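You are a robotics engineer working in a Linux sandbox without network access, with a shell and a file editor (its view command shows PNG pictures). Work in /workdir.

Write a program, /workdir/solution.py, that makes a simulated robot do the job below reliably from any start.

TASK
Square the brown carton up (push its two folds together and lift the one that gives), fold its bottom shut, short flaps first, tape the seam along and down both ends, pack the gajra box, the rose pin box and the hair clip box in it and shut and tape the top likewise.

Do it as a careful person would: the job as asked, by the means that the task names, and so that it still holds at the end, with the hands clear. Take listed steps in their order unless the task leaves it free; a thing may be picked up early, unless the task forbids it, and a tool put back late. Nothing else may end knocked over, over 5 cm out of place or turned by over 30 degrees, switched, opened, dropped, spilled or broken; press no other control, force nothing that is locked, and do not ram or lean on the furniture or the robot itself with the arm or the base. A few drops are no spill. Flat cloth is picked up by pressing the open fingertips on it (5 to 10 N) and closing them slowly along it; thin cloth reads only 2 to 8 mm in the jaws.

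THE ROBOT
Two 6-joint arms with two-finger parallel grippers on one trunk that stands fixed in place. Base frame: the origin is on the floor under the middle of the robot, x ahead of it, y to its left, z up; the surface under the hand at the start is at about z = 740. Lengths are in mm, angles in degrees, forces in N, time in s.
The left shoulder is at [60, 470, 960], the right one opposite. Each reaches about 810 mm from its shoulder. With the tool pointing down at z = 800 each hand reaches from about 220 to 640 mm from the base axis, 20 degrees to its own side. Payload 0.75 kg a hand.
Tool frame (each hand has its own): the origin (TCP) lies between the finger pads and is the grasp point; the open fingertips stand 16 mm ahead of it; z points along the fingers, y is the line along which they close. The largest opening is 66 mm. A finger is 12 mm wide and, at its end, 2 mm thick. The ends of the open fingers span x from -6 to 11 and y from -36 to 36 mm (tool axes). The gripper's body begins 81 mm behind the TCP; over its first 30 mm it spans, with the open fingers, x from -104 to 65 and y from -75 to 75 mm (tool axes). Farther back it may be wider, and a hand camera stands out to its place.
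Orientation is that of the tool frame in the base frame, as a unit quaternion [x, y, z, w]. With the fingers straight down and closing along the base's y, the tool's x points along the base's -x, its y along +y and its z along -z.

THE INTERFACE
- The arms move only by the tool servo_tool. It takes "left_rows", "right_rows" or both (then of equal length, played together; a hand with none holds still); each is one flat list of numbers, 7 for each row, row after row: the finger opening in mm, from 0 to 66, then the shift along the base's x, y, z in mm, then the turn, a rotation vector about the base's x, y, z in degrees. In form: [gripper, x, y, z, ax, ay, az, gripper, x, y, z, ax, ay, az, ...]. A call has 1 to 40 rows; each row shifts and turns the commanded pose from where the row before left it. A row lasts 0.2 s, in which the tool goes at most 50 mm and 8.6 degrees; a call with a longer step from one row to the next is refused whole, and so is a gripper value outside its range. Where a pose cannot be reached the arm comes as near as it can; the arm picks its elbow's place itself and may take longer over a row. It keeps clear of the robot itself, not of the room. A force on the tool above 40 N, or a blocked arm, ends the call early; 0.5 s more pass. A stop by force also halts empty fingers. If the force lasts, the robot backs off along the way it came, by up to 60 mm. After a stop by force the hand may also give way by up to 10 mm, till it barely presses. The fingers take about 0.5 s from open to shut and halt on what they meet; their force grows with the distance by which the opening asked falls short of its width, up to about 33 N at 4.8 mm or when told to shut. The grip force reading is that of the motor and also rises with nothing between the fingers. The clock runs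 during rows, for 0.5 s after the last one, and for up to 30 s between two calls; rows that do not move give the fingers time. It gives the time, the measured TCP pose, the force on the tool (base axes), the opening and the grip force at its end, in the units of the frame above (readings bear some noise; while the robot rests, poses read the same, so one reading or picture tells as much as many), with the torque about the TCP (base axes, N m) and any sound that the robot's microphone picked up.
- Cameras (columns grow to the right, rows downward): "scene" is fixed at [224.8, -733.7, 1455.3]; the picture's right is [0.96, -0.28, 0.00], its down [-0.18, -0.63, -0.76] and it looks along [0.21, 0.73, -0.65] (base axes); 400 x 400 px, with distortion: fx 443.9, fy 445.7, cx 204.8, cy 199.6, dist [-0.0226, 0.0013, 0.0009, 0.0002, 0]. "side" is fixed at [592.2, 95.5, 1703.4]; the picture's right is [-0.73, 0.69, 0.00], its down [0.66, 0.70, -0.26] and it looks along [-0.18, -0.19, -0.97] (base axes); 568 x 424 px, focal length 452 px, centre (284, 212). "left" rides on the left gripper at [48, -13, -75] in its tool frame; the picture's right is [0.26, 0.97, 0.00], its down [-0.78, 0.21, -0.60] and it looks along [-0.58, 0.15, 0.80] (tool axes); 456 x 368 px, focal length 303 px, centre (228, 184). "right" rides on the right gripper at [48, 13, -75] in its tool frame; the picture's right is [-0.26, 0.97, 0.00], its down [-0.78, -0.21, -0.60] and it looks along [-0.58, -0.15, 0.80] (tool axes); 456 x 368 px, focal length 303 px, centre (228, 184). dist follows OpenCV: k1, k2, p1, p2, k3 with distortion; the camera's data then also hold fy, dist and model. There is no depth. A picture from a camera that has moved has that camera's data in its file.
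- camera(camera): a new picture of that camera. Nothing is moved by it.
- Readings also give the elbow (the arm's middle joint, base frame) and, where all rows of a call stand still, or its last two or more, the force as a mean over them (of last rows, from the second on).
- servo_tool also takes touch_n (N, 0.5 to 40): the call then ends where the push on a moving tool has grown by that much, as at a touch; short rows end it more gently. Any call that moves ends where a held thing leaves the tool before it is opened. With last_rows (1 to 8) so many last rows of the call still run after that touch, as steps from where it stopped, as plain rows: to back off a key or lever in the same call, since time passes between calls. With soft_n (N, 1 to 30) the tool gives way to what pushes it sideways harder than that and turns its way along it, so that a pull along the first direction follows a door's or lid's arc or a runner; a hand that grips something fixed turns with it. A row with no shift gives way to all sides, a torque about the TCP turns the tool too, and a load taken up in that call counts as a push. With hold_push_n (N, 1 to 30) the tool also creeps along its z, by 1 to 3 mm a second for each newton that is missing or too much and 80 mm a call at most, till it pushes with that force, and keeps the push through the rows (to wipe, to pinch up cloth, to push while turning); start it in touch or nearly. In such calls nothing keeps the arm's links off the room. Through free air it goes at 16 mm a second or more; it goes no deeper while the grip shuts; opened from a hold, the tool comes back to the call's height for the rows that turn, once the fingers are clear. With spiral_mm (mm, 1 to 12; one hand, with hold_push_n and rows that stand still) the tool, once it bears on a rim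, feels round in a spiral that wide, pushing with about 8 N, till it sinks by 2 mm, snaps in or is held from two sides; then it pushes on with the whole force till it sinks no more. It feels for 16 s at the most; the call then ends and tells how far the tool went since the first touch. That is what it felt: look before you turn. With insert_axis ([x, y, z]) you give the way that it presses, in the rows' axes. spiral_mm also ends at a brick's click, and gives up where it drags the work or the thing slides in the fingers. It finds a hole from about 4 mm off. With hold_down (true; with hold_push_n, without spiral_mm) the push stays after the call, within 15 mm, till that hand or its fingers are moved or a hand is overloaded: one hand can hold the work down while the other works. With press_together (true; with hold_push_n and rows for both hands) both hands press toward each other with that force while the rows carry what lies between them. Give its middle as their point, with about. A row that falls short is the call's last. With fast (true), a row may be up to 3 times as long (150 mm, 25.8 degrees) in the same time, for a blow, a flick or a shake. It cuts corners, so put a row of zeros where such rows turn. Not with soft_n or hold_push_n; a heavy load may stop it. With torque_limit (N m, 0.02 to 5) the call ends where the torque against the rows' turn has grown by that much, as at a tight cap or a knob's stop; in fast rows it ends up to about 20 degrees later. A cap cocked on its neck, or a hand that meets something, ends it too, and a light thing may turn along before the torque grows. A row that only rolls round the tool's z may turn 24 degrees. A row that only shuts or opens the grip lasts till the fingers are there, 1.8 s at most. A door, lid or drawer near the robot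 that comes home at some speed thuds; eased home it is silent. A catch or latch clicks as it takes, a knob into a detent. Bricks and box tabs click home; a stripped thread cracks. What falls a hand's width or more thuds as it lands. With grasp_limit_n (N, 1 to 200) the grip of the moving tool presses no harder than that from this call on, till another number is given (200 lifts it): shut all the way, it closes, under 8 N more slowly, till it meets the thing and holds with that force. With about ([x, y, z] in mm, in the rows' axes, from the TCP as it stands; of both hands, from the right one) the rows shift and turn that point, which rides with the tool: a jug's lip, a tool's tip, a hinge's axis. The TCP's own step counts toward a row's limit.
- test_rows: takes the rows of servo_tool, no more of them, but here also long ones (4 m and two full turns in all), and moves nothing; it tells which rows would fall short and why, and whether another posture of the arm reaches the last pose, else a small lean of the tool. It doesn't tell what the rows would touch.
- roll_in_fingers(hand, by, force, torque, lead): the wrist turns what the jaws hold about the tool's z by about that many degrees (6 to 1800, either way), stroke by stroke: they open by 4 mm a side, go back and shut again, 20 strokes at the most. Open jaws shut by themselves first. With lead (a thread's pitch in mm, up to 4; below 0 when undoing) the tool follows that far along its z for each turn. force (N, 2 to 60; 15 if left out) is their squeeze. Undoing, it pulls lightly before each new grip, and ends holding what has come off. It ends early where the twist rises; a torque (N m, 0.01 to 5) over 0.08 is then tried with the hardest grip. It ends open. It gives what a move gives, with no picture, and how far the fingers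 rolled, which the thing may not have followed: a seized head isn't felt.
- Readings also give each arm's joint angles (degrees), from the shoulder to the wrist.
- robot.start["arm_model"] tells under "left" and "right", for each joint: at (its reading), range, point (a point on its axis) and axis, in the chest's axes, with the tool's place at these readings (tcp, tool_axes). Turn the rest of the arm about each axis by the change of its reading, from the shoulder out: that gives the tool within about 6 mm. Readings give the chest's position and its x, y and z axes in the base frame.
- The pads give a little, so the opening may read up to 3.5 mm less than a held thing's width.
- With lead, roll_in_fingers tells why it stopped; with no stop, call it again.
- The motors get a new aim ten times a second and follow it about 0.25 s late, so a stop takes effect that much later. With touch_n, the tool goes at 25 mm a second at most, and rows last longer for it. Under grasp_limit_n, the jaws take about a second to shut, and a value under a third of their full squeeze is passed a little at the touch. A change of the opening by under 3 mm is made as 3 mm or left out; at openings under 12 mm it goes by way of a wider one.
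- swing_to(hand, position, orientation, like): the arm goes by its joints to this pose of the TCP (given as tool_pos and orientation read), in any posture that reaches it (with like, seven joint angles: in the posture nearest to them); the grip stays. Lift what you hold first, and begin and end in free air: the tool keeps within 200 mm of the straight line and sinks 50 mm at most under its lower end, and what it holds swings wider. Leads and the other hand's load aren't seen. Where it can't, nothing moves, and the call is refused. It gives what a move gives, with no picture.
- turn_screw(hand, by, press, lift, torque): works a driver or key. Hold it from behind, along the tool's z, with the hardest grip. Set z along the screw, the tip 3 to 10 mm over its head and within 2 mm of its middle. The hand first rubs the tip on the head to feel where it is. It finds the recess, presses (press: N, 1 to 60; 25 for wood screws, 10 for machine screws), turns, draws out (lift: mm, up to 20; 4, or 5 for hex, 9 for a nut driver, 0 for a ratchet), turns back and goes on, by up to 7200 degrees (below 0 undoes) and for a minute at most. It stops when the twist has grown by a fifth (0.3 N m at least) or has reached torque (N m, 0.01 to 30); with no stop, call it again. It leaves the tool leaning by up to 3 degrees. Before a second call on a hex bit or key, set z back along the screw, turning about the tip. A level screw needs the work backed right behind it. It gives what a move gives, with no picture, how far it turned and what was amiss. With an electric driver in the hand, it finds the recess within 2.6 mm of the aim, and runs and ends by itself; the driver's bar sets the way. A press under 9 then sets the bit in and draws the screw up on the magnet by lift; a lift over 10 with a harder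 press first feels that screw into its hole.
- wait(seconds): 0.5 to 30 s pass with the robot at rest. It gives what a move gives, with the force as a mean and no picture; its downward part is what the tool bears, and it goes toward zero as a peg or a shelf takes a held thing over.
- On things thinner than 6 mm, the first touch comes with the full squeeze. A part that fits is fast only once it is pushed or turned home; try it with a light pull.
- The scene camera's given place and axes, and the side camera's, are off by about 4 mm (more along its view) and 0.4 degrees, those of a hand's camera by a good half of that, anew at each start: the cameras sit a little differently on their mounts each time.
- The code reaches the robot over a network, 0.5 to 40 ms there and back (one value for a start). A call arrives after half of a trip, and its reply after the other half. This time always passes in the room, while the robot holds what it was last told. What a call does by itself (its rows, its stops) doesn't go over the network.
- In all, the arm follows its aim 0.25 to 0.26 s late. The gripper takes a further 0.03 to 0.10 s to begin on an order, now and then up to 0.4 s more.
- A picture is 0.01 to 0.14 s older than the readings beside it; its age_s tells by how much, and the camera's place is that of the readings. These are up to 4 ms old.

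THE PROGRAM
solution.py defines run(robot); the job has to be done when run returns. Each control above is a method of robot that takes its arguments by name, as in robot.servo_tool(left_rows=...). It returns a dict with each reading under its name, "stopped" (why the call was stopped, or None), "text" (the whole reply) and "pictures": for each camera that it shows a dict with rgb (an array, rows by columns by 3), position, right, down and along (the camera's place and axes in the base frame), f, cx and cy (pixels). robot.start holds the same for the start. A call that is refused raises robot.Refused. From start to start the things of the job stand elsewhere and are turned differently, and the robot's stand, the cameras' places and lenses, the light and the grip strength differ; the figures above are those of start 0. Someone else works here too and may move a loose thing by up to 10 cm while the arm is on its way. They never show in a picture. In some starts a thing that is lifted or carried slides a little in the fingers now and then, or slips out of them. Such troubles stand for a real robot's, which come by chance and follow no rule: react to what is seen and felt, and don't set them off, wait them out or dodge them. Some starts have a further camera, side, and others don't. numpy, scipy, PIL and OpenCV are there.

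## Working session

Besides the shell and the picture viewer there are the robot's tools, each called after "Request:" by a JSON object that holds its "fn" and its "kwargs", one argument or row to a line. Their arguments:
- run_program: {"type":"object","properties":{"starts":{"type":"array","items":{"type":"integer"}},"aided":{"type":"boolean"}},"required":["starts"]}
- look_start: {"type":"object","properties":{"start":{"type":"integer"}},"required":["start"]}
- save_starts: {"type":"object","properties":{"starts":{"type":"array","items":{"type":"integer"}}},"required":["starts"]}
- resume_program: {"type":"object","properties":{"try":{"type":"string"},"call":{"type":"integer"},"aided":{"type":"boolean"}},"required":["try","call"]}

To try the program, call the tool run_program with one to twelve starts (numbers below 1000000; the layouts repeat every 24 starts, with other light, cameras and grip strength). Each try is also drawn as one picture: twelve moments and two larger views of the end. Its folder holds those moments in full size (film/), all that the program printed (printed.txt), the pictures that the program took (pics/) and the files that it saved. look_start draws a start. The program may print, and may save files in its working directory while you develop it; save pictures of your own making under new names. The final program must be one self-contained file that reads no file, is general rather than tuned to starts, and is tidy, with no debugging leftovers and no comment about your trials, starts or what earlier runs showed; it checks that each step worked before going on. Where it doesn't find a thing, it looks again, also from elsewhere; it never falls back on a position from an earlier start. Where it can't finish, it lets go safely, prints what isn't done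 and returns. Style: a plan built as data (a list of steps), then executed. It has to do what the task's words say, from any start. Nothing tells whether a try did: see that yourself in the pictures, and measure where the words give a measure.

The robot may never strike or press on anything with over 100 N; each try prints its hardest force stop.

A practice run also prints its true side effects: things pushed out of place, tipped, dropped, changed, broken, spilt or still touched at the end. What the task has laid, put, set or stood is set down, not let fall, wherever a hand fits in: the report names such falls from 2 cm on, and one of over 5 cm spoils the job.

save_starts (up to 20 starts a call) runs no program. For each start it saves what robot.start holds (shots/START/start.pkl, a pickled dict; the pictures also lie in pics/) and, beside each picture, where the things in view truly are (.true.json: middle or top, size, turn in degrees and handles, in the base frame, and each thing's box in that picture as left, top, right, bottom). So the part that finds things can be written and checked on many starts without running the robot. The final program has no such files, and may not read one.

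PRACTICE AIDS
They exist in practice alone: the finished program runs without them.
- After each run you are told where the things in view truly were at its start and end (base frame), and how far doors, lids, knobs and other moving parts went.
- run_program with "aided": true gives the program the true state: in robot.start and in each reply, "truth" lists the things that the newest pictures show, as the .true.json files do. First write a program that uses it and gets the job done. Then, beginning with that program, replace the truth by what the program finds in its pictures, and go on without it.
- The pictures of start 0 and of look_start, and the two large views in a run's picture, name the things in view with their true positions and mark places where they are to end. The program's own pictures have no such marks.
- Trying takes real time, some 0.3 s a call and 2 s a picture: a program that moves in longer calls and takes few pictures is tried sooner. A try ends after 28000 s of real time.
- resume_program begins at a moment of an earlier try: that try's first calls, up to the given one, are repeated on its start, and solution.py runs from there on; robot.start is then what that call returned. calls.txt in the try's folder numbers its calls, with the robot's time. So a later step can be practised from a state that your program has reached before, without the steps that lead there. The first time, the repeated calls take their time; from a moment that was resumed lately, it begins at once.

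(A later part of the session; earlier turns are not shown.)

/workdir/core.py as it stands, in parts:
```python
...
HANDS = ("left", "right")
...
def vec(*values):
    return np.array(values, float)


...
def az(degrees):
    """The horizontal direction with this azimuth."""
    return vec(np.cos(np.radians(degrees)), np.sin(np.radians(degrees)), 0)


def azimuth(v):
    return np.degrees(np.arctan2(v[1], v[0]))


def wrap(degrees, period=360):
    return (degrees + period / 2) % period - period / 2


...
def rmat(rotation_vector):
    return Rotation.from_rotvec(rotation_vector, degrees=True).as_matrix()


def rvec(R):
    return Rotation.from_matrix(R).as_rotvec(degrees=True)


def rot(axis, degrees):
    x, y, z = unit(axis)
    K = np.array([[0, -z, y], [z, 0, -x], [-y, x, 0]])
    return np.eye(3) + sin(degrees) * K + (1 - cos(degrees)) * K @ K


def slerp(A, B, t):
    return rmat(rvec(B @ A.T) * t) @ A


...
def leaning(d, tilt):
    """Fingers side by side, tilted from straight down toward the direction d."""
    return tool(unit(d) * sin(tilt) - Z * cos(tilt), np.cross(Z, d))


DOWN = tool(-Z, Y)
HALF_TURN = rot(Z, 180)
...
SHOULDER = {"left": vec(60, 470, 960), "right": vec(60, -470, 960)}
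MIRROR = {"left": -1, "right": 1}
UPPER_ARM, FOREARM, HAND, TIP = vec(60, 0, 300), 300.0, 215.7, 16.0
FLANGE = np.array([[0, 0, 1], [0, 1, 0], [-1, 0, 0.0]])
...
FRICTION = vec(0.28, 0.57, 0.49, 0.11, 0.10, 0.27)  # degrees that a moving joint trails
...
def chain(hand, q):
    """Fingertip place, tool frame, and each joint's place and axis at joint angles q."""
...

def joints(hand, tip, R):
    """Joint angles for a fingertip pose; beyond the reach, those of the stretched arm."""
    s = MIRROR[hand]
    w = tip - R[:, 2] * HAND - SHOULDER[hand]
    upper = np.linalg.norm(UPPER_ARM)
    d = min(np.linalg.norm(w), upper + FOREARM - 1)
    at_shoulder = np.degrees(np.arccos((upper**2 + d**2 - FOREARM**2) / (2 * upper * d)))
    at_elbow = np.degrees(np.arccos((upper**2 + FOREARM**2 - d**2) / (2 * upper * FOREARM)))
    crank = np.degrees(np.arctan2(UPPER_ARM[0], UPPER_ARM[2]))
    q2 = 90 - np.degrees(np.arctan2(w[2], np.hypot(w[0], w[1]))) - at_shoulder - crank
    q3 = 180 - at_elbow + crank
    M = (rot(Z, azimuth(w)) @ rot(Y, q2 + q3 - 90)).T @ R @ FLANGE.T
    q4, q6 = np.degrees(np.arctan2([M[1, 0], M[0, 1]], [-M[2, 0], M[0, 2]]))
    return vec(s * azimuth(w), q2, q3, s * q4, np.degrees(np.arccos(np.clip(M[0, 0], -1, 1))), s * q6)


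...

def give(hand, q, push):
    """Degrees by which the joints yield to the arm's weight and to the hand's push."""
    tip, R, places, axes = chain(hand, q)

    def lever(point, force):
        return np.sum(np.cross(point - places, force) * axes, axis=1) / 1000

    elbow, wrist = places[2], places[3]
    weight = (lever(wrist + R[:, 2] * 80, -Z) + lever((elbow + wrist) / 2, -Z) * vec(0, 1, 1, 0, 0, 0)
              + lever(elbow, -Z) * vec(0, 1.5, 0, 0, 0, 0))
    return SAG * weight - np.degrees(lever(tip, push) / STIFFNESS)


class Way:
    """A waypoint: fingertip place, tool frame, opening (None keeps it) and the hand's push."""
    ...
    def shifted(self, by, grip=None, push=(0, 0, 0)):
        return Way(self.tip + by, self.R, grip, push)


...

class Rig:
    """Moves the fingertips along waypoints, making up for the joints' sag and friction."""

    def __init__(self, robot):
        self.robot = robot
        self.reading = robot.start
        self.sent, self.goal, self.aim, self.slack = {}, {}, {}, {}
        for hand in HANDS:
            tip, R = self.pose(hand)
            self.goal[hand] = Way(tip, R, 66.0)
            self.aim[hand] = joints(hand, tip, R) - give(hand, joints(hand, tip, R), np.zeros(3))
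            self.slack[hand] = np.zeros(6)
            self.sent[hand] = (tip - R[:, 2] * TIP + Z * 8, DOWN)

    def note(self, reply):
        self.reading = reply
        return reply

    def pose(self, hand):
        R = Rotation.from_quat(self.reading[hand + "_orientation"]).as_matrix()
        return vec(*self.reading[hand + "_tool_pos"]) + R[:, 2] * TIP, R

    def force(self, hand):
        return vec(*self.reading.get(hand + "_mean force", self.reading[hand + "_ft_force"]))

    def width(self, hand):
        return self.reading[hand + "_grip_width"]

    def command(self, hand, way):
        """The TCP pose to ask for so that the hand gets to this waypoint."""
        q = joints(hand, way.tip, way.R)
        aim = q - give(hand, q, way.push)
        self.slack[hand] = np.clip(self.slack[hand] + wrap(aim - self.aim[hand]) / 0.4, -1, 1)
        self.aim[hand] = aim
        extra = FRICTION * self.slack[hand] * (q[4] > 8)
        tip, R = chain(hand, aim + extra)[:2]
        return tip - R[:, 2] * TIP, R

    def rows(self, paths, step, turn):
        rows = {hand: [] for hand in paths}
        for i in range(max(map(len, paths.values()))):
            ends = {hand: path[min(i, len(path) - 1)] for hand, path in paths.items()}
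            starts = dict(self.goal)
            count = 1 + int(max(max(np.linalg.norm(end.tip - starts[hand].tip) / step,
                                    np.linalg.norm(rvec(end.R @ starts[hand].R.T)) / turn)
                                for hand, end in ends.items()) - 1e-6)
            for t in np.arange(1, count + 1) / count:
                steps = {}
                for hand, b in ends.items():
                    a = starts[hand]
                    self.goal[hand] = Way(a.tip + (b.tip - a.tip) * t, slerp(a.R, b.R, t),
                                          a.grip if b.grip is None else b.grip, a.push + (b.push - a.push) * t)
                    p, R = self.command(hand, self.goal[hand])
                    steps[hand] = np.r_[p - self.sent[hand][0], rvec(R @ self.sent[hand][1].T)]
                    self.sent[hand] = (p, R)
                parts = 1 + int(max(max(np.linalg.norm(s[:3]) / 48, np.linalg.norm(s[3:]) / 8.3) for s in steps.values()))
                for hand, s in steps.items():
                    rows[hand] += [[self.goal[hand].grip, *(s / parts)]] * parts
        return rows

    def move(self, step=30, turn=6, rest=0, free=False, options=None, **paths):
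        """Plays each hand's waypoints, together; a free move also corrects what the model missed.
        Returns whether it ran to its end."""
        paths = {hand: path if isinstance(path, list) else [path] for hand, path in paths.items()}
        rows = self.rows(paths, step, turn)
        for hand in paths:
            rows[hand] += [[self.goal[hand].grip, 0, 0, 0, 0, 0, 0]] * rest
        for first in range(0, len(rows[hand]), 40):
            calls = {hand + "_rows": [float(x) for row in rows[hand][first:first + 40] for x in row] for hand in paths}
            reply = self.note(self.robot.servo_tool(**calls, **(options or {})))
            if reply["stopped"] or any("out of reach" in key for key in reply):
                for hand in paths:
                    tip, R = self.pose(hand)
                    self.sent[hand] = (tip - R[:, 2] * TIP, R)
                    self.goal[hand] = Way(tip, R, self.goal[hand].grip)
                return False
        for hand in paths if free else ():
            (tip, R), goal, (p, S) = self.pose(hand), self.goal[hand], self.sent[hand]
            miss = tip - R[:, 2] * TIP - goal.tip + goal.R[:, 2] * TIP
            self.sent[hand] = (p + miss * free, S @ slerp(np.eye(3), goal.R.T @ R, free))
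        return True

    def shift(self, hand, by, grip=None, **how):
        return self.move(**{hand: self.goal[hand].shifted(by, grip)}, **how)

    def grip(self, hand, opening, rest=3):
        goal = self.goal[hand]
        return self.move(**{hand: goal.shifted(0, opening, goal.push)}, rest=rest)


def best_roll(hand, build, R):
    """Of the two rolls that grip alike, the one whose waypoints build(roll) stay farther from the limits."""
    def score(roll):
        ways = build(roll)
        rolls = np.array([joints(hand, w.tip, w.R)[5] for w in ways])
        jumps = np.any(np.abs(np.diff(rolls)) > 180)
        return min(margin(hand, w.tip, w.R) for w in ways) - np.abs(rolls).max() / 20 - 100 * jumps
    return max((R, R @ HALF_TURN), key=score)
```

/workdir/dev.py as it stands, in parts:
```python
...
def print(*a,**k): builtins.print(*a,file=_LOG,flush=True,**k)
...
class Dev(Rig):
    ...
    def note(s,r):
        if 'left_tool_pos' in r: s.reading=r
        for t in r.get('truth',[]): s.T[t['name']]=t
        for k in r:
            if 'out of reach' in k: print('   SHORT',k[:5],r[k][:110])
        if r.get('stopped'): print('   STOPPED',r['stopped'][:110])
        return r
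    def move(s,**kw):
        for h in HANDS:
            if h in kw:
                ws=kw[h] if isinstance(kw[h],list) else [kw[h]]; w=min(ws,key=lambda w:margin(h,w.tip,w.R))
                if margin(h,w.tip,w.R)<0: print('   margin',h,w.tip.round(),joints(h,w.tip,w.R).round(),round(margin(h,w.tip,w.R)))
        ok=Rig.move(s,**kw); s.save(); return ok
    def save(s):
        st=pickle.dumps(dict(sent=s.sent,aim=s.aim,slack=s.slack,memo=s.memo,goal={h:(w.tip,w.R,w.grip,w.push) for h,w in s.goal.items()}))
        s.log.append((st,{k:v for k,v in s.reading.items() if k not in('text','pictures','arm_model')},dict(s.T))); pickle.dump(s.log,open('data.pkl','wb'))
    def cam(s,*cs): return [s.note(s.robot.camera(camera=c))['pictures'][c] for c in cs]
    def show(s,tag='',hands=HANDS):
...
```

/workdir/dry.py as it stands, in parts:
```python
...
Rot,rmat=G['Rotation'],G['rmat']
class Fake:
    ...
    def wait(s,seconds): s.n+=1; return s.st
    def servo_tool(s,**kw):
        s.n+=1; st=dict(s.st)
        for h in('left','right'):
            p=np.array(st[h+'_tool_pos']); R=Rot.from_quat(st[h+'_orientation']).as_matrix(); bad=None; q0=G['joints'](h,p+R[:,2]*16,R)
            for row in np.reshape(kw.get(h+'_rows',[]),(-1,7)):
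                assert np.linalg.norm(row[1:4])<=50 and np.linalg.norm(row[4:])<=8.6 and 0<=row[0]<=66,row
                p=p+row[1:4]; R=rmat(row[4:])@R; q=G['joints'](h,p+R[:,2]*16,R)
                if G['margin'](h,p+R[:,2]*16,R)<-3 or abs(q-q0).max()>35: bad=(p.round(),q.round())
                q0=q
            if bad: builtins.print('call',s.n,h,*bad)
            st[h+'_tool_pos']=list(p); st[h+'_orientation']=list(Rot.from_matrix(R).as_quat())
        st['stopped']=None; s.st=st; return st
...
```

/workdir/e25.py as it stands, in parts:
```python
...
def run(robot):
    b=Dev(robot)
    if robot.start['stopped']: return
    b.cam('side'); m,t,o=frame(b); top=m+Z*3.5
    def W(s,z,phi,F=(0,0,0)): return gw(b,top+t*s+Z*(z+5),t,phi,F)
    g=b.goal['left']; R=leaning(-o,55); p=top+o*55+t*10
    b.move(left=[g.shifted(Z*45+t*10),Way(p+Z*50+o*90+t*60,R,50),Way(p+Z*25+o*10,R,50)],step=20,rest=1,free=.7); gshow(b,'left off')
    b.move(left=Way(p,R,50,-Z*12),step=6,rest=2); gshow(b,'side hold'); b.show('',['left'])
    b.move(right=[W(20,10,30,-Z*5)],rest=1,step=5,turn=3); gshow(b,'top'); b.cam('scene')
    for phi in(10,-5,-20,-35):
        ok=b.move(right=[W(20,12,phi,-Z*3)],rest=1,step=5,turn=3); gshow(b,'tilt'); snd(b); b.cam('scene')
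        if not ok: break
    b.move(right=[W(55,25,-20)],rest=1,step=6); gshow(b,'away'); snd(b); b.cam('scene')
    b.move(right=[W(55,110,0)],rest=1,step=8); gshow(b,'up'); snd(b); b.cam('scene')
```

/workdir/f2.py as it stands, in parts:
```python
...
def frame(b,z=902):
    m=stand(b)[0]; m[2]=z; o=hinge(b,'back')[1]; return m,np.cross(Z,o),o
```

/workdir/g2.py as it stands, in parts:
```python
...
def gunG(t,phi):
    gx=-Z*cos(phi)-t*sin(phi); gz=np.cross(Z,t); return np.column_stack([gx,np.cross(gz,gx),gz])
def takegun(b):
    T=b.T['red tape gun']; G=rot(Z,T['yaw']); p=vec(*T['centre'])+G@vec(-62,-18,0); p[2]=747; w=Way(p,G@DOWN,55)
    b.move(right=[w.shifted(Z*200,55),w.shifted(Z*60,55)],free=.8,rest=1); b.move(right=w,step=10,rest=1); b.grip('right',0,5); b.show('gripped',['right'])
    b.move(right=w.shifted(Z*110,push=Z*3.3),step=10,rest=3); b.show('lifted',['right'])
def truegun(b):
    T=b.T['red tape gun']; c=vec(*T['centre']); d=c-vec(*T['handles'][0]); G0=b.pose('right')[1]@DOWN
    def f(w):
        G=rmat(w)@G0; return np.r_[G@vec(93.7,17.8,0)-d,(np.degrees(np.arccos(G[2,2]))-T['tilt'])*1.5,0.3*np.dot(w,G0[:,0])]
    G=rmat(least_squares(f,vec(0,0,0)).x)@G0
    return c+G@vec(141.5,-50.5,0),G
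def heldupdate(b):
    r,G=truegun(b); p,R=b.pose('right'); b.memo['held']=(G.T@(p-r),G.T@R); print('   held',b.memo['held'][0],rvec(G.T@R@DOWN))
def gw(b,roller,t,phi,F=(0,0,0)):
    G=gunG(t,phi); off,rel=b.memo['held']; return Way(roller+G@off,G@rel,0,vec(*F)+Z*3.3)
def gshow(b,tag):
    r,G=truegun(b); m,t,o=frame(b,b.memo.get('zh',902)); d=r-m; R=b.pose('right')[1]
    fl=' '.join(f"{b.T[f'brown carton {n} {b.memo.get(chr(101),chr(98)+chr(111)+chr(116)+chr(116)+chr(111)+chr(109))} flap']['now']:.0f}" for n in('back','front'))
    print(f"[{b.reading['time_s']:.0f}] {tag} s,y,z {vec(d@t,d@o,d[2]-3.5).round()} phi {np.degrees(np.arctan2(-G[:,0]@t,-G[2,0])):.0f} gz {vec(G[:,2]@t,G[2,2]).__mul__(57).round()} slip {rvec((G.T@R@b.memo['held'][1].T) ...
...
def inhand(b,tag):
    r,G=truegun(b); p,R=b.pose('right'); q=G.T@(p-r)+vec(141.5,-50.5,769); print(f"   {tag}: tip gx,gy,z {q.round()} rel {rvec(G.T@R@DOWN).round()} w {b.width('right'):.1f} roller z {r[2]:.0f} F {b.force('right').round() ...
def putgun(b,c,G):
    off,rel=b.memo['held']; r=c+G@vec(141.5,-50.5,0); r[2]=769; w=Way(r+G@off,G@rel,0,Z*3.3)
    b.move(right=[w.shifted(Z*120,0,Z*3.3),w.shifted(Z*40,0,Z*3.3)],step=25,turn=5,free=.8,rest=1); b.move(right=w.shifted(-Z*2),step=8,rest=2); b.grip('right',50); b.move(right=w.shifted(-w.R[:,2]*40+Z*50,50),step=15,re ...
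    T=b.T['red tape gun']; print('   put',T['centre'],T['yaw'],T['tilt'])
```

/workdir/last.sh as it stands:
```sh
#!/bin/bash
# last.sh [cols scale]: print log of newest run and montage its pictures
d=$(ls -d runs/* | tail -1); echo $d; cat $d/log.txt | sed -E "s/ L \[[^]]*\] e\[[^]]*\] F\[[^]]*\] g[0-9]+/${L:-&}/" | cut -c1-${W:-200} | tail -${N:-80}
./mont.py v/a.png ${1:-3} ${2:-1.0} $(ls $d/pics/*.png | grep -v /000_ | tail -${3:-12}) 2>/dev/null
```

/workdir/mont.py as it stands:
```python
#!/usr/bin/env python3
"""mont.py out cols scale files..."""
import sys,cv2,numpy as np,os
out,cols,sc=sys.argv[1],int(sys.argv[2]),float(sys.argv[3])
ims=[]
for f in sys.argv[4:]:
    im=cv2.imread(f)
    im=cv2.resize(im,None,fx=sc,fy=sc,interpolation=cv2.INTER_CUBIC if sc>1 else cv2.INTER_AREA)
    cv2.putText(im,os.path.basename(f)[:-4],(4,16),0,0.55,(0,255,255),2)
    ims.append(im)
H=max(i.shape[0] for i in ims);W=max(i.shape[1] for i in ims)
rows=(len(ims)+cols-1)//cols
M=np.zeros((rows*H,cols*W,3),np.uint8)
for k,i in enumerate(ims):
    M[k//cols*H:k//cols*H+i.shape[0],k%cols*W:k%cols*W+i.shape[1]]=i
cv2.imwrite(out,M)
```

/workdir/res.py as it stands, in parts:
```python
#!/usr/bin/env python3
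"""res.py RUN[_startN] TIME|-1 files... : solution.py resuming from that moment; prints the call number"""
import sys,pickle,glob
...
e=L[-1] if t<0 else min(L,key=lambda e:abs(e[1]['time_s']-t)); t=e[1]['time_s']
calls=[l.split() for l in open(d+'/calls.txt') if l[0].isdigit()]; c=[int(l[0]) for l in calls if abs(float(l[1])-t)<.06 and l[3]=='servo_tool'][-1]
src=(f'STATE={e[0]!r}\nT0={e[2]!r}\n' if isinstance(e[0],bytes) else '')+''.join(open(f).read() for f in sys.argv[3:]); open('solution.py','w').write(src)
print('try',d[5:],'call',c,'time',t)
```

```bash
cd /workdir && python3 - <<'E'
import re
s=open('core.py').read()
old=s[s.index('def joints('):s.index('def give(')]
new='''def joints(hand, tip, R, near=None):
    """Joint angles for a fingertip pose, with the wrist bent down or else as near as may be to other angles.
    Beyond the reach they are those of the stretched arm."""
    s = MIRROR[hand]
    w = tip - R[:, 2] * HAND - SHOULDER[hand]
    upper = np.linalg.norm(UPPER_ARM)
    d = min(np.linalg.norm(w), upper + FOREARM - 1)
    at_shoulder = np.degrees(np.arccos((upper**2 + d**2 - FOREARM**2) / (2 * upper * d)))
    at_elbow = np.degrees(np.arccos((upper**2 + FOREARM**2 - d**2) / (2 * upper * FOREARM)))
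    crank = np.degrees(np.arctan2(UPPER_ARM[0], UPPER_ARM[2]))
    q2 = 90 - np.degrees(np.arctan2(w[2], np.hypot(w[0], w[1]))) - at_shoulder - crank
    q3 = 180 - at_elbow + crank
    M = (rot(Z, azimuth(w)) @ rot(Y, q2 + q3 - 90)).T @ R @ FLANGE.T
    q4, q6 = np.degrees(np.arctan2([M[1, 0], M[0, 1]], [-M[2, 0], M[0, 2]]))
    q = vec(s * azimuth(w), q2, q3, s * q4, np.degrees(np.arccos(np.clip(M[0, 0], -1, 1))), s * q6)
    if near is None:
        return q
    both = [near + wrap(p - near) for p in (q, q * vec(1, 1, 1, 1, -1, 1) + vec(0, 0, 0, 180, 0, 180))]
    return min(both, key=lambda p: np.abs(p - near).sum())


def margin(hand, ways, near=None):
    """How far, roughly in degrees, a path stays from the arm's limits (below 0: beyond them)."""
    least = np.inf
    for a, b in zip([ways[0]] + ways, ways):
        count = 1 + int(max(np.linalg.norm(b.tip - a.tip) / 40, np.linalg.norm(rvec(b.R @ a.R.T)) / 15))
        for t in np.arange(1, count + 1) / count:
            tip, R = a.tip + (b.tip - a.tip) * t, slerp(a.R, b.R, t)
            q = near = joints(hand, tip, R, near)
            reach = np.linalg.norm(tip - R[:, 2] * HAND - SHOULDER[hand])
            least = min(least, (597 - reach) / 2, 68 - q[1], 150 - q[2], 168 - abs(q[3]),
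                        116 - q[4], q[4] + 98, abs(q[4]) - 12, 171 - abs(q[5]))
    return least


'''
s=s.replace(old,new)
old=s[s.index('def best_roll('):]
s=s.replace(old,'''def best_roll(hand, build, R):
    """Of the two rolls that grip alike, the one whose waypoints build(roll) stay farther from the limits."""
    def score(roll):
        ways = build(roll)
        return margin(hand, ways) - max(abs(joints(hand, w.tip, w.R)[5]) for w in ways) / 20
    return max((R, R @ HALF_TURN), key=score)

''')
open('core.py','w').write(s)
E
cat > sc6.py <<'E'
exec(open('core.py').read()); exec(open('g2.py').read())
import sys
def path(p0,p1): return [(-135,-45,p0),(-116,-45,p0),(-116,5,p0+10),(-80,12,15),(-30,12,25),(20,12,30),(80,12,35),(110,8,(p1+35)/2),(116,-50,p1),(116,-50,p1-35)]
def sc(path,t,c,off,rel,zts=(905,841)):
    out=99
    for zt in zts:
        W=[Way(c+t*s+Z*(z+zt)+gunG(t,phi)@off,gunG(t,phi)@rel) for s,z,phi in path]
        q=joints('right',W[0].tip,W[0].R); q2=wrap(q*vec(1,1,1,1,-1,1)+vec(0,0,0,180,0,180))
        out=min(out,max(margin('right',W,q),margin('right',W,q2)))
        if out<0: return out
        for w in W:
            for p in[(0,75,-100),(0,-75,-100),(-108,0,-130),(0,40,-215),(0,-40,-215),(65,0,-100)]:
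                P=w.tip+w.R@vec(*p)
                if P[0]<175: out=min(out,(P[2]-840)/2)
    return out
for p0,p1 in((-35,78),(-10,78),(-10,60),(-35,60)):
 for pitch,off in((6,vec(-183,33,-27)),(30,vec(-193,33,-24))):
  for flip in(1,0):
    rel=rmat([0,-pitch,0])@DOWN@(HALF_TURN if flip else np.eye(3)); res=[]
    for a in range(100,200,10):
        res.append(max((sc(path(p0,p1),az(a),vec(x,y,0),off,rel),a,x,y) for x in(350,390,430) for y in(-160,-120,-80,-40,0)))
    print(p0,p1,'pitch',pitch,'flip',flip,' '.join(f"{a}:{m:.0f}({x},{y})" for m,a,x,y in res if m>0),flush=True)
E
time python3 sc6.py
```

```text
-35 78 pitch 6 flip 1 
-35 78 pitch 6 flip 0 
-35 78 pitch 30 flip 1 
-35 78 pitch 30 flip 0 
-10 78 pitch 6 flip 1 
-10 78 pitch 6 flip 0 
-10 78 pitch 30 flip 1 
-10 78 pitch 30 flip 0 
-10 60 pitch 6 flip 1 100:5(430,-160) 110:11(430,-160) 120:11(430,-120) 130:11(430,-160) 140:6(430,-40) 150:6(430,0) 160:6(430,0) 170:6(430,-40) 180:6(350,0)
-10 60 pitch 6 flip 0 
-10 60 pitch 30 flip 1 140:3(430,0) 150:0(430,0)
-10 60 pitch 30 flip 0 
-35 60 pitch 6 flip 1 100:4(430,-160) 110:13(430,-160) 120:12(430,-120) 130:11(430,-160) 140:6(430,-40) 150:6(430,0) 160:6(430,-120) 170:6(350,-40)
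-35 60 pitch 6 flip 0 
-35 60 pitch 30 flip 1 140:3(430,0)
-35 60 pitch 30 flip 0 
real	0m17.449s
user	0m17.523s
sys	0m0.064s
```

```bash
cd /workdir && python3 - <<'E'
s=open('core.py').read()
a=s.index('class Rig:'); b=s.index('def best_roll(')
new='''class Rig:
    """Moves the fingertips along waypoints, making up for the joints' sag and friction."""

    def __init__(self, robot):
        self.robot = robot
        self.reading = robot.start
        self.sent, self.goal, self.q, self.aim, self.slack = {}, {}, {}, {}, {}
        self.relaxed = set()
        for hand in HANDS:
            self.restart(hand, 66.0)
            self.sent[hand] = (self.sent[hand][0] + Z * 8, DOWN)

    def note(self, reply):
        self.reading = reply
        return reply

    def pose(self, hand):
        R = Rotation.from_quat(self.reading[hand + "_orientation"]).as_matrix()
        return vec(*self.reading[hand + "_tool_pos"]) + R[:, 2] * TIP, R

    def force(self, hand):
        return vec(*self.reading.get(hand + "_mean force", self.reading[hand + "_ft_force"]))

    def width(self, hand):
        return self.reading[hand + "_grip_width"]

    def restart(self, hand, grip):
        """After a stop the robot takes the measured pose as its command."""
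        tip, R = self.pose(hand)
        self.sent[hand] = (tip - R[:, 2] * TIP, R)
        self.goal[hand] = Way(tip, R, grip)
        self.q[hand] = np.delete(vec(*self.reading[hand + "_joint angles"]), 2)
        self.aim[hand] = self.q[hand] - give(hand, self.q[hand], np.zeros(3))
        self.slack[hand] = np.zeros(6)

    def command(self, hand, way):
        """The TCP pose to ask for so that the hand gets to this waypoint."""
        q = self.q[hand] = joints(hand, way.tip, way.R, self.q[hand])
        aim = q - give(hand, q, way.push)
        self.slack[hand] = np.clip(self.slack[hand] + (aim - self.aim[hand]) / 0.4, -1, 1)
        self.aim[hand] = aim
        tip, R = chain(hand, aim + FRICTION * self.slack[hand] * (abs(q[4]) > 8))[:2]
        return tip - R[:, 2] * TIP, R

    def rows(self, paths, step, turn):
        rows = {hand: [] for hand in paths}
        for i in range(max(map(len, paths.values()))):
            ends = {hand: path[min(i, len(path) - 1)] for hand, path in paths.items()}
            starts = dict(self.goal)
            count = 1 + int(max(max(np.linalg.norm(end.tip - starts[hand].tip) / step,
                                    np.linalg.norm(rvec(end.R @ starts[hand].R.T)) / turn)
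                                for hand, end in ends.items()) - 1e-6)
            for t in np.arange(1, count + 1) / count:
                steps = {}
                for hand, b in ends.items():
                    a = starts[hand]
                    self.goal[hand] = Way(a.tip + (b.tip - a.tip) * t, slerp(a.R, b.R, t),
                                          a.grip if b.grip is None else b.grip, a.push + (b.push - a.push) * t)
                    p, R = self.command(hand, self.goal[hand])
                    steps[hand] = np.r_[p - self.sent[hand][0], rvec(R @ self.sent[hand][1].T)]
                    self.sent[hand] = (p, R)
                parts = 1 + int(max(max(np.linalg.norm(s[:3]) / 48, np.linalg.norm(s[3:]) / 8.3) for s in steps.values()))
                for hand, s in steps.items():
                    rows[hand] += [[self.goal[hand].grip, *(s / parts)]] * parts
        return rows

    def move(self, step=30, turn=6, rest=0, free=False, options=None, **paths):
        """Plays each hand's waypoints, together; a free move also corrects what the model missed.
        Returns whether it ran to its end."""
        paths = {hand: path if isinstance(path, list) else [path] for hand, path in paths.items()}
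        moving = list(paths)
        paths = {**{hand: [self.goal[hand]] for hand in self.relaxed}, **paths}
        self.relaxed = set()
        rows = self.rows(paths, step, turn)
        for hand in paths:
            rows[hand] += [[self.goal[hand].grip, 0, 0, 0, 0, 0, 0]] * rest
        for first in range(0, len(rows[hand]), 40):
            calls = {hand + "_rows": [float(x) for row in rows[hand][first:first + 40] for x in row] for hand in paths}
            reply = self.note(self.robot.servo_tool(**calls, **(options or {})))
            if reply["stopped"] or any("out of reach" in key for key in reply):
                for hand in HANDS:
                    goal = self.goal[hand]
                    self.restart(hand, goal.grip)
                    if hand not in moving:
                        self.goal[hand] = goal
                        self.relaxed.add(hand)
                return False
        for hand in moving if free else ():
            (tip, R), goal, (p, S) = self.pose(hand), self.goal[hand], self.sent[hand]
            miss = tip - R[:, 2] * TIP - goal.tip + goal.R[:, 2] * TIP
            self.sent[hand] = (p + miss * free, S @ slerp(np.eye(3), goal.R.T @ R, free))
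        return True

    def swing(self, hand, way, q):
        """Goes by the joints to a waypoint, in the posture nearest to the angles q."""
        self.q[hand] = q
        p, R = self.command(hand, way)
        self.note(self.robot.swing_to(hand=hand, position=p.tolist(), like=np.insert(self.q[hand], 2, 0).tolist(),
                                      orientation=Rotation.from_matrix(R).as_quat().tolist()))
        self.sent[hand], self.goal[hand] = (p, R), Way(way.tip, way.R, self.goal[hand].grip, way.push)

    def shift(self, hand, by, grip=None, **how):
        return self.move(**{hand: self.goal[hand].shifted(by, grip)}, **how)

    def grip(self, hand, opening, rest=3):
        goal = self.goal[hand]
        return self.move(**{hand: goal.shifted(0, opening, goal.push)}, rest=rest)


'''
open('core.py','w').write(s[:a]+new+s[b:])
d=open('dev.py').read()
d=d.replace("""                ws=kw[h] if isinstance(kw[h],list) else [kw[h]]; w=min(ws,key=lambda w:margin(h,w.tip,w.R))
                if margin(h,w.tip,w.R)<0: print('   margin',h,w.tip.round(),joints(h,w.tip,w.R).round(),round(margin(h,w.tip,w.R)))
""","""                ws=kw[h] if isinstance(kw[h],list) else [kw[h]]; mg=margin(h,[s.goal[h]]+ws,s.q[h])
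                if mg<0: print('   margin',h,ws[-1].tip.round(),s.q[h].round(),'->',joints(h,ws[-1].tip,ws[-1].R,s.q[h]).round(),round(mg))
""").replace("    def save(s):","    def swing(s,*a): Rig.swing(s,*a); s.save()\n    def save(s):").replace("        if r.get('stopped')","        if r.get('heard'): print('   HEARD',r['heard'])\n        if r.get('stopped')")
open('dev.py','w').write(d)
y=open('dry.py').read()
a=y.index("            p=np.array(st[h+'_tool_pos'])"); b=y.index("            st[h+'_tool_pos']=list(p)")
y=y[:a]+"""            p=np.array(st[h+'_tool_pos']); R=Rot.from_quat(st[h+'_orientation']).as_matrix()
            for row in np.reshape(kw.get(h+'_rows',[]),(-1,7)):
                assert np.linalg.norm(row[1:4])<=50 and np.linalg.norm(row[4:])<=8.6 and 0<=row[0]<=66,row
                p=p+row[1:4]; R=rmat(row[4:])@R
"""+y[b:]
y=y.replace("    def servo_tool(","    def swing_to(s,hand,position,orientation,like): s.n+=1; s.st=dict(s.st); s.st[hand+'_tool_pos']=position; s.st[hand+'_orientation']=orientation; return s.st\n    def servo_tool(")
open('dry.py','w').write(y)
r=open('res.py').read().replace("l[3]=='servo_tool'","l[3] in('servo_tool','swing_to')"); open('res.py','w').write(r)
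E
cat > e27.py <<'E'
def takeflip(b):
    T=b.T['red tape gun']; G=rot(Z,T['yaw']); p=vec(*T['centre'])+G@vec(-42,-18,0); p[2]=743; R=G@DOWN@HALF_TURN
    q6=joints('right',p,R)[5]; R=R@rot(Z,np.clip(q6,-168,168)-q6); print('q6',q6,joints('right',p,R)); w=Way(p,R,55)
    b.swing('right',w.shifted(Z*200,55),joints('right',p+Z*200,R)); b.show('swung',['right'])
    b.move(right=[w.shifted(Z*60,55)],free=.8,rest=1); b.move(right=w,step=10,rest=1); b.grip('right',0,5); b.cam('side'); inhand(b,'gripped')
    b.move(right=w.shifted(Z*150,push=Z*3.3),step=10,rest=3); b.cam('side'); inhand(b,'lifted')
def run(robot):
    b=Dev(robot)
    if robot.start['stopped']: return
    b.cam('side'); heldupdate(b)
    off,rel=b.memo['held']; c=vec(462,-437,0); G=rot(Z,2); r=c+G@vec(141.5,-50.5,0); r[2]=769+200; w=Way(r+G@off,G@rel,0,Z*3.3)
    print(joints('right',w.tip,w.R),b.q['right'])
    b.swing('right',w,joints('right',w.tip,w.R)); b.show('swung',['right']); b.cam('side'); heldupdate(b)
    putgun(b,c,G); b.shift('right',Z*120)
    takeflip(b)
    m,t,o=frame(b); top=m+Z*3.5
    w=gw(b,top-t*160+Z*60,t,0); q=joints('right',w.tip,w.R); q2=wrap(q*vec(1,1,1,1,-1,1)+vec(0,0,0,180,0,180)); print(q,q2)
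    g=b.goal['right']; b.move(right=Way(g.tip+Z*100,DOWN@rot(Z,60*np.sign(b.q['right'][5])),0,Z*3.3),turn=8,rest=1)
    b.swing('right',w,min((q,q2),key=lambda q:abs(q[5]))); b.show('swung',['right']); b.cam('side'); inhand(b,'hanging')
    R=leaning(-o,55); p=top+o*55
    b.move(left=[Way(p+Z*50+o*30,R,50),Way(p+Z*25+o*10,R,50)],step=20,rest=1,free=.7)
    b.move(left=Way(p,R,50,-Z*12),step=6,rest=2); b.cam('side','left'); gshow(b,'side hold'); b.show('',['left'])
E
python3 res.py 53 -1 core.py dev.py f2.py g2.py e27.py; python3 dry.py 53
```

```text
try 053_start12 call 179 time 447.5
   margin right [ 695. -564.  930.] [  2. -26. 144.   1.  20.  -2.] -> [-23.  68.  63. -49. -90.   2.] -7
   margin right [ 695. -564.  888.] [ -23.   68.   63.  131.   90. -178.] -> [ -23.   75.   57.  131.   91. -179.] -8
   margin right [ 695. -564.  888.] [ -23.   75.   57.  131.   91. -179.] -> [ -23.   75.   57.  131.   91. -179.] -8
   margin right [ 667. -585.  920.] [ -23.   75.   57.  131.   91. -179.] -> [ -26.   67.   68.  129.   95. -180.] -9
   margin right [ 667. -585. 1040.] [ -26.   67.   68.  129.   95. -180.] -> [ -26.   50.   76.  129.   89. -173.] -9
dry ok 23 calls
```

Request:
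{"fn": "resume_program", "kwargs": {
  "try": "053_start12",
  "call": 179,
  "aided": true
}}

```text
start 12: the program crashed; ended at 447 s after 2 calls; force stops 0; side effects: tape gun is still touched; picture: runs/054_start12/film.png
truly, at the start (base frame, mm): brown carton middle [443.0, -66.0, 742.0], turned -90.0 degrees; gajra box middle [363.0, 180.0, 758.0], turned 73.0 degrees; brown carton inside top [403.0, -66.0, 813.0], turned -90.0 degrees; rose pin box middle [469.0, 170.0, 755.0], turned 72.0 degrees; hair clip box middle [594.0, 182.0, 757.0], turned -57.0 degrees; brown carton back bottom flap middle [362.0, -206.0, 751.0], turned to 0.0 degrees (shut 90.0, open 0.0); brown carton front bottom flap middle [362.0, -66.0, 742.0], turned to 0.0 degrees (shut 90.0, open 0.0); brown carton left bottom flap middle [366.0, -36.0, 748.0], turned to 0.0 degrees (shut 90.0, open 0.0); brown carton back wall middle [443.0, -206.0, 751.0], turned to 178.0 degrees (shut 90.0, open 0.0); brown carton left wall middle [443.0, -36.0, 748.0], turned to 2.0 degrees (shut 90.0, open 0.0); brown carton back top flap middle [524.0, -206.0, 751.0], turned to 0.0 degrees (shut 90.0, open 0.0); brown carton front top flap middle [524.0, -66.0, 742.0], turned to 0.0 degrees (shut 90.0, open 0.0); brown carton left top flap middle [520.0, -36.0, 748.0], turned to 0.0 degrees (shut 90.0, open 0.0); red tape gun middle [462.0, -437.0, 769.0], turned 2.0 degrees
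truly, at the end (base frame, mm): brown carton middle [332.0, -102.0, 856.0], turned -10.0 degrees; gajra box middle [363.0, 180.0, 758.0], turned 73.0 degrees; brown carton inside top [344.0, -31.0, 896.0], turned -10.0 degrees; rose pin box middle [469.0, 170.0, 755.0], turned 72.0 degrees; hair clip box middle [594.0, 182.0, 757.0], turned -57.0 degrees; red tape gun middle [363.0, -241.0, 1154.0], turned -126.0 degrees; brown carton back bottom flap middle [356.0, 3.0, 902.0], turned to 90.0 degrees (shut 90.0, open 0.0); brown carton front bottom flap middle [338.0, -67.0, 903.0], turned to 89.3 degrees (shut 90.0, open 0.0); brown carton left bottom flap middle [282.0, -21.0, 898.0], turned to 89.7 degrees (shut 90.0, open 0.0); brown carton right bottom flap middle [413.0, -42.0, 898.0], turned to 89.7 degrees (shut 90.0, open 0.0); brown carton back wall middle [362.0, 39.0, 856.0], turned to 92.4 degrees (shut 90.0, open 0.0); brown carton left wall middle [247.0, -14.0, 856.0], turned to 87.6 degrees (shut 90.0, open 0.0); brown carton right wall middle [447.0, -49.0, 856.0], turned to 87.6 degrees (shut 90.0, open 0.0); brown carton back top flap middle [362.0, 38.0, 775.0], turned to 0.6 degrees (shut 90.0, open 0.0); brown carton left top flap middle [246.0, -14.0, 779.0], turned to -1.2 degrees (shut 90.0, open 0.0)
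truly, parts that move: brown carton back bottom flap turns from 90 (shut) to 0 (open) degrees: 0 at the start, 0 to 90.3 on the way, 90 at the end; brown carton front bottom flap turns from 90 (shut) to 0 (open) degrees: 0 at the start, 0 to 89.3 on the way, 89.3 at the end; brown carton left bottom flap turns from 90 (shut) to 0 (open) degrees: 0 at the start, 0 to 90 on the way, 89.7 at the end; brown carton back wall turns from 90 (shut) to 0 (open) degrees: 178 at the start, 92.4 to 178 on the way, 92.4 at the end; brown carton left wall turns from 90 (shut) to 0 (open) degrees: 2 at the start, 2 to 87.6 on the way, 87.6 at the end; brown carton back top flap turns from 90 (shut) to 0 (open) degrees: 0 at the start, 0 to 0.6 on the way, 0.6 at the end; brown carton front top flap turns from 90 (shut) to 0 (open) degrees: 0 at the start, 0 to 0 on the way, 0 at the end; brown carton left top flap turns from 90 (shut) to 0 (open) degrees: 0 at the start, -1.2 to 0 on the way, -1.2 at the end
Traceback (most recent call last):
  File "solution.py", line 429, in run
    b.swing('right',w,joints('right',w.tip,w.R)); b.show('swung',['right']); b.cam('side'); heldupdate(b)
    ~~~~~~~^^^^^^^^^^^^^^^^^^^^^^^^^^^^^^^^^^^^^
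  File "solution.py", line 310, in swing
    def swing(s,*a): Rig.swing(s,*a); s.save()
                     ~~~~~~~~~^^^^^^
  File "solution.py", line 263, in swing
    self.note(self.robot.swing_to(hand=hand, position=p.tolist(), like=np.insert(self.q[hand], 2, 0).tolist(),
              ~~~~~~~~~~~~~~~~~~~^^^^^^^^^^^^^^^^^^^^^^^^^^^^^^^^^^^^^^^^^^^^^^^^^^^^^^^^^^^^^^^^^^^^^^^^^^^^^
Refused: it found no way there; nothing moved
```

```bash
cd /workdir && ./last.sh 3 0.9 3
```

```text
runs/054_start12
   held [-211.4   31.8  -14.5] [  0.1 -41.8   0.4]
[  1.9 -25.6 143.6   0.8  20.2  -1.2] [ 19.8 -11.2  80.2  39.3  85.3 126.1]
```

View /workdir/v/a.png

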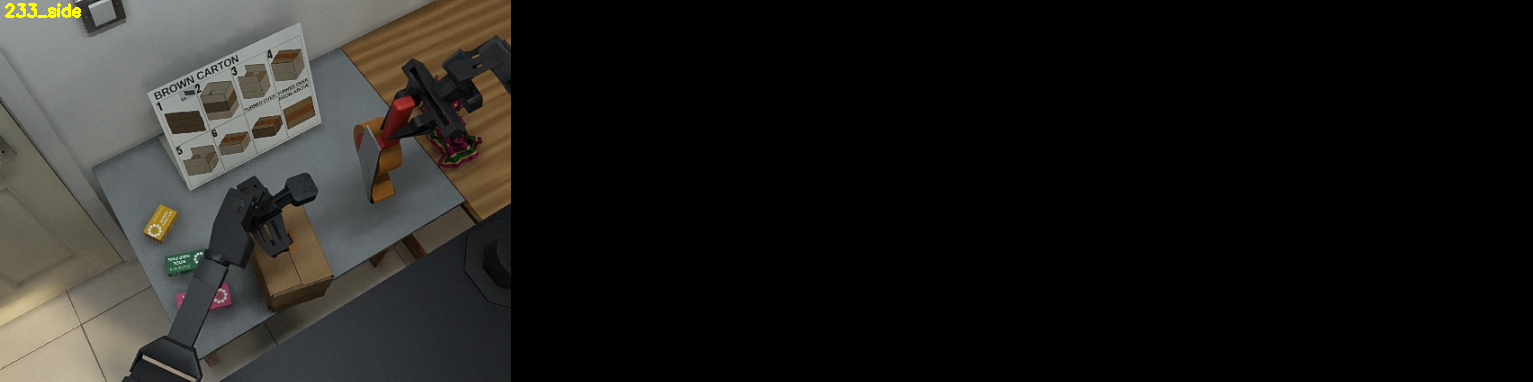

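```bash
cd /workdir && python3 - <<'E'
s=open('core.py').read()
a=s.index('    def swing('); b=s.index('    def shift(')
s=s[:a]+'''    def swing(self, hand, way, q):
        """Goes by the joints to a waypoint, in the posture nearest to the angles q."""
        first, last = self.q[hand], joints(hand, way.tip, way.R, q)
        count = 1 + int(np.abs((last - first) / vec(40, 40, 40, 90, 60, 120)).max())
        for t in np.arange(1, count + 1) / count:
            self.q[hand] = first + (last - first) * t
            goal = Way(*chain(hand, self.q[hand])[:2], self.goal[hand].grip, way.push)
            p, R = self.command(hand, goal)
            self.note(self.robot.swing_to(hand=hand, position=p.tolist(), like=np.insert(self.q[hand], 2, 0).tolist(),
                                          orientation=Rotation.from_matrix(R).as_quat().tolist()))
            self.sent[hand], self.goal[hand] = (p, R), goal

'''+s[b:]
open('core.py','w').write(s)
e=open('e27.py').read()
e=e.replace("c=vec(462,-437,0)","c=vec(490,-437,0)").replace("r[2]=769+200","r[2]=769+230")
open('e27.py','w').write(e)
E
python3 res.py 53 -1 core.py dev.py f2.py g2.py e27.py; python3 dry.py 53 | tail -1
```

```text
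try 053_start12 call 179 time 447.5
dry ok 27 calls
```

Request:
{"fn": "resume_program", "kwargs": {
  "try": "053_start12",
  "call": 179,
  "aided": true
}}

```text
start 12: the program ran to its end; ended at 485 s after 26 calls; force stops 0; side effects: carton back bottom is still touched; tape gun is still touched; picture: runs/055_start12/film.png
truly, at the start (base frame, mm): brown carton middle [443.0, -66.0, 742.0], turned -90.0 degrees; gajra box middle [363.0, 180.0, 758.0], turned 73.0 degrees; brown carton inside top [403.0, -66.0, 813.0], turned -90.0 degrees; rose pin box middle [469.0, 170.0, 755.0], turned 72.0 degrees; hair clip box middle [594.0, 182.0, 757.0], turned -57.0 degrees; brown carton back bottom flap middle [362.0, -206.0, 751.0], turned to 0.0 degrees (shut 90.0, open 0.0); brown carton front bottom flap middle [362.0, -66.0, 742.0], turned to 0.0 degrees (shut 90.0, open 0.0); brown carton left bottom flap middle [366.0, -36.0, 748.0], turned to 0.0 degrees (shut 90.0, open 0.0); brown carton back wall middle [443.0, -206.0, 751.0], turned to 178.0 degrees (shut 90.0, open 0.0); brown carton left wall middle [443.0, -36.0, 748.0], turned to 2.0 degrees (shut 90.0, open 0.0); brown carton back top flap middle [524.0, -206.0, 751.0], turned to 0.0 degrees (shut 90.0, open 0.0); brown carton front top flap middle [524.0, -66.0, 742.0], turned to 0.0 degrees (shut 90.0, open 0.0); brown carton left top flap middle [520.0, -36.0, 748.0], turned to 0.0 degrees (shut 90.0, open 0.0); red tape gun middle [462.0, -437.0, 769.0], turned 2.0 degrees
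truly, at the end (base frame, mm): brown carton middle [332.0, -102.0, 856.0], turned -10.0 degrees; gajra box middle [363.0, 180.0, 758.0], turned 73.0 degrees; brown carton inside top [344.0, -31.0, 896.0], turned -10.0 degrees; rose pin box middle [469.0, 170.0, 755.0], turned 72.0 degrees; hair clip box middle [594.0, 182.0, 757.0], turned -57.0 degrees; brown carton back bottom flap middle [356.0, 3.0, 902.0], turned to 90.0 degrees (shut 90.0, open 0.0); brown carton back wall middle [362.0, 39.0, 856.0], turned to 92.4 degrees (shut 90.0, open 0.0); red tape gun middle [545.0, -57.0, 1099.0], turned -126.0 degrees; brown carton left bottom flap middle [282.0, -21.0, 898.0], turned to 89.7 degrees (shut 90.0, open 0.0); brown carton right bottom flap middle [413.0, -42.0, 898.0], turned to 89.7 degrees (shut 90.0, open 0.0); brown carton front bottom flap middle [338.0, -67.0, 903.0], turned to 89.3 degrees (shut 90.0, open 0.0); brown carton left wall middle [247.0, -14.0, 856.0], turned to 87.6 degrees (shut 90.0, open 0.0); brown carton back top flap middle [362.0, 38.0, 775.0], turned to 0.5 degrees (shut 90.0, open 0.0); brown carton left top flap middle [246.0, -14.0, 779.0], turned to -1.2 degrees (shut 90.0, open 0.0); light switch rocker middle [834.0, 100.0, 1243.0], turned to 7.0 degrees (shut -7.0, open 7.0); carton leaflet middle [742.0, -136.0, 873.0], turned -90.0 degrees
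truly, parts that move: brown carton back bottom flap turns from 90 (shut) to 0 (open) degrees: 0 at the start, 0 to 90 on the way, 90 at the end; brown carton front bottom flap turns from 90 (shut) to 0 (open) degrees: 0 at the start, 0 to 89.3 on the way, 89.3 at the end; brown carton left bottom flap turns from 90 (shut) to 0 (open) degrees: 0 at the start, 0 to 89.7 on the way, 89.7 at the end; brown carton back wall turns from 90 (shut) to 0 (open) degrees: 178 at the start, 92.4 to 178 on the way, 92.4 at the end; brown carton left wall turns from 90 (shut) to 0 (open) degrees: 2 at the start, 2 to 87.6 on the way, 87.6 at the end; brown carton back top flap turns from 90 (shut) to 0 (open) degrees: 0 at the start, 0 to 0.6 on the way, 0.5 at the end; brown carton front top flap turns from 90 (shut) to 0 (open) degrees: 0 at the start, 0 to 0 on the way, 0 at the end; brown carton left top flap turns from 90 (shut) to 0 (open) degrees: 0 at the start, -1.2 to 0 on the way, -1.2 at the end
```

```bash
cd /workdir && ./last.sh 3 0.9 3
```

```text
runs/055_start12
   held [-211.4   31.8  -14.5] [  0.1 -41.8   0.4]
[  1.6 -22.6 135.1   1.   25.8  -1.6] [ 19.8 -11.2  80.2  39.3  85.3 126.1]
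[451] swung: R[420 -458 981] e[-1 0 -4] F[2 1 -4] g22 BB=90 FB=89 LB=90 LW=88 RB=90 root[332, -102, 856] -10/90
   held [-203.5   29.5  -10.6] [  0.1 -63.   -0.9]
   margin right [ 429. -460.  798.] [  2. -23. 135.   1.  26.  -2.] -> [  1.  28. 155.  -0. -66.   1.] -7
   margin right [ 429. -460.  756.] [  1.  28. 155.  -0. -66.   1.] -> [  1.  41. 152.  -0. -76.   1.] -5
   margin right [ 429. -460.  756.] [  1.  41. 152.  -0. -76.   1.] -> [  1.  41. 152.  -0. -76.   1.] -2
   margin right [ 393. -461.  827.] [  1.  41. 152.  -0. -76.   1.] -> [  1.  19. 164.  -0. -66.   1.] -14
   put [493.0, -418.0, 769.0] 5.0 0
   margin right [ 393. -461.  947.] [  1.  19. 164.  -0. -66.   1.] -> [  1. -24. 160.  -0. -18.   1.] -14
q6 179.42742953821258 [  4.4  30.1 110.2   0.   39.7 168. ]
[464] swung: R[453 -438 943] e[0 1 0] F[-3 0 -1] g50 BB=90 FB=89 LB=90 LW=88 RB=90 root[332, -102, 856] -10/90
   gripped: tip gx,gy,z [-49. -19. 741.] rel [ -0.   1. 177.] w 19.7 roller z 767 F [-2.  0.  2.]
   lifted: tip gx,gy,z [-49. -13. 739.] rel [-14. -12. 177.] w 19.7 roller z 889 F [ 0. -0. -6.]
[ 28.6  25.3  67.6  79.9  44.1 -83.1] [  28.6   25.3   67.6 -100.1  -44.1   96.9]
[480] swung: R[545 -34 1156] e[-2 2 1] F[-5 -2 -5] g19 BB=90 FB=89 LB=90 LW=88 RB=90 root[332, -102, 856] -10/90
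   hanging: tip gx,gy,z [-58.  -4. 749.] rel [ -9. -19. 176.] w 19.4 roller z 959 F [-5. -2. -5.]
[485] side hold s,y,z [-147.   -2.   53.] phi -1 gz [-5.  3.] slip [-0. -0.  0.] F [-4. -2. -5.] FL [-1.  1. 24.] flaps 90 89 m [347. -32.] 170 
[485] : L[356 24 916] e[-1 1 10] F[-1 1 24] g50 BB=90 FB=89 LB=90 LW=88 RB=90 root[332, -102, 856] -10/90
```

View /workdir/v/a.png

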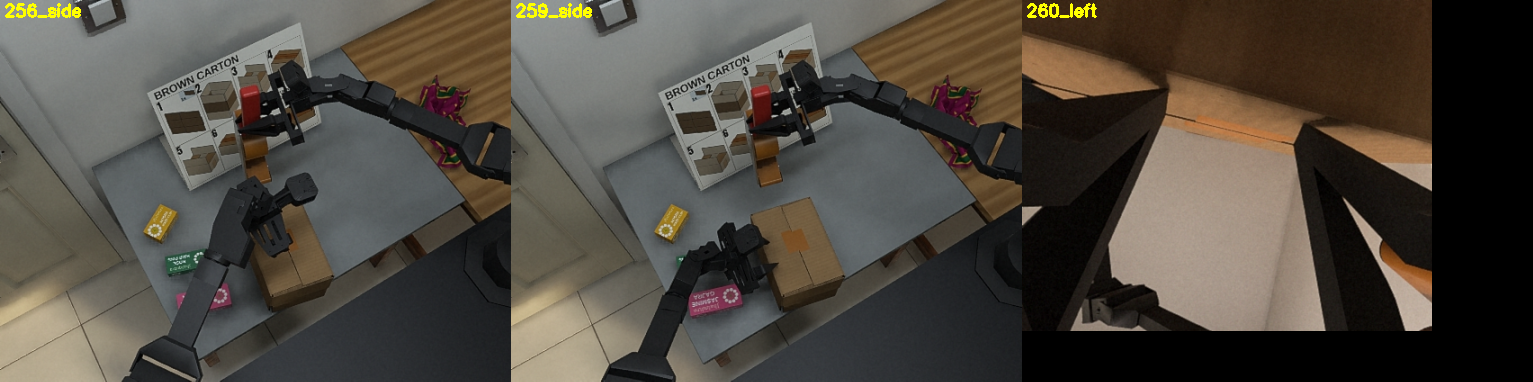

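```bash
cd /workdir && sed -i "s/G0=b.pose('right')\[1\]@DOWN$/G0=b.pose('right')[1]@DOWN; G0=G0 if G0[:,0]@d>0 else b.pose('right')[1]@HALF_TURN@DOWN/" g2.py && grep -n "G0=" g2.py && cat > e28.py <<'E'
def run(robot):
    b=Dev(robot)
    if robot.start['stopped']: return
    b.cam('side'); inhand(b,'now'); m,t,o=frame(b); top=m+Z*3.5
    def W(s,z,phi,F=(0,0,0)): return gw(b,top+t*s+Z*z,t,phi,F)
    def go(tag,*ws,cams=(),**k):
        b.move(right=list(ws),rest=2,**{'step':4,'turn':3,**k}); b.cam(*cams); gshow(b,tag)
    go('ready',W(-145,-45,-35),step=10,free=1,cams=['side']); inhand(b,'now')
    go('wall',W(-115,-45,-35,t*4),cams=['right'])
    go('up',W(-115,-20,-35,t*4),cams=['scene'])
    go('edge',W(-115,0,-30,t*3),W(-112,9,-20,t*2),cams=['scene'])
    go('over',W(-104,14,-5,-Z*2),W(-85,12,10,-Z*3),cams=['scene'])
    go('top',W(-40,12,25,-Z*4),cams=['side','scene'])
    go('top',W(30,12,30,-Z*4))
    go('top',W(90,12,40,-Z*4),cams=['side','scene'])
    go('edge',W(105,12,48,-Z*3),W(113,7,55,-t*2-Z*2),W(116,-5,60,-t*3),cams=['side'])
    go('down',W(116,-50,60,-t*3),cams=['side'])
    go('cut',W(116,-50,40,-t*3),cams=['side'])
    go('away',W(150,-40,40),W(160,60,30),step=8,cams=['side','scene'])
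E
python3 res.py 55 -1 core.py dev.py f2.py g2.py e28.py; python3 dry.py 55
```

```text
9:    T=b.T['red tape gun']; c=vec(*T['centre']); d=c-vec(*T['handles'][0]); G0=b.pose('right')[1]@DOWN; G0=G0 if G0[:,0]@d>0 else b.pose('right')[1]@HALF_TURN@DOWN
try 055_start12 call 203 time 484.7
   margin right [613. -67. 814.] [ 19.  60.  36.  85.  63. -56.] -> [ 20.  76.  44. 101.  67. -50.] -8
   margin right [613. -67. 839.] [ 20.  76.  44. 101.  67. -50.] -> [ 20.  72.  48. 101.  67. -49.] -8
   margin right [617. -67. 909.] [ 20.  72.  48. 101.  67. -49.] -> [ 19.  62.  53.  98.  65. -59.] -4
   margin right [ 268.   -7. 1057.] [  45.    8.  119.  127.   45. -143.] -> [  58.    1.  128.  147.   39. -178.] -7
   margin right [ 268.   -7. 1012.] [  58.    1.  128.  147.   39. -178.] -> [  58.    8.  130.  152.   47. -185.] -14
   margin right [318. -16. 991.] [  58.    8.  130.  152.   47. -185.] -> [  48.   14.  125.  140.   52. -158.] -14
dry ok 28 calls
```

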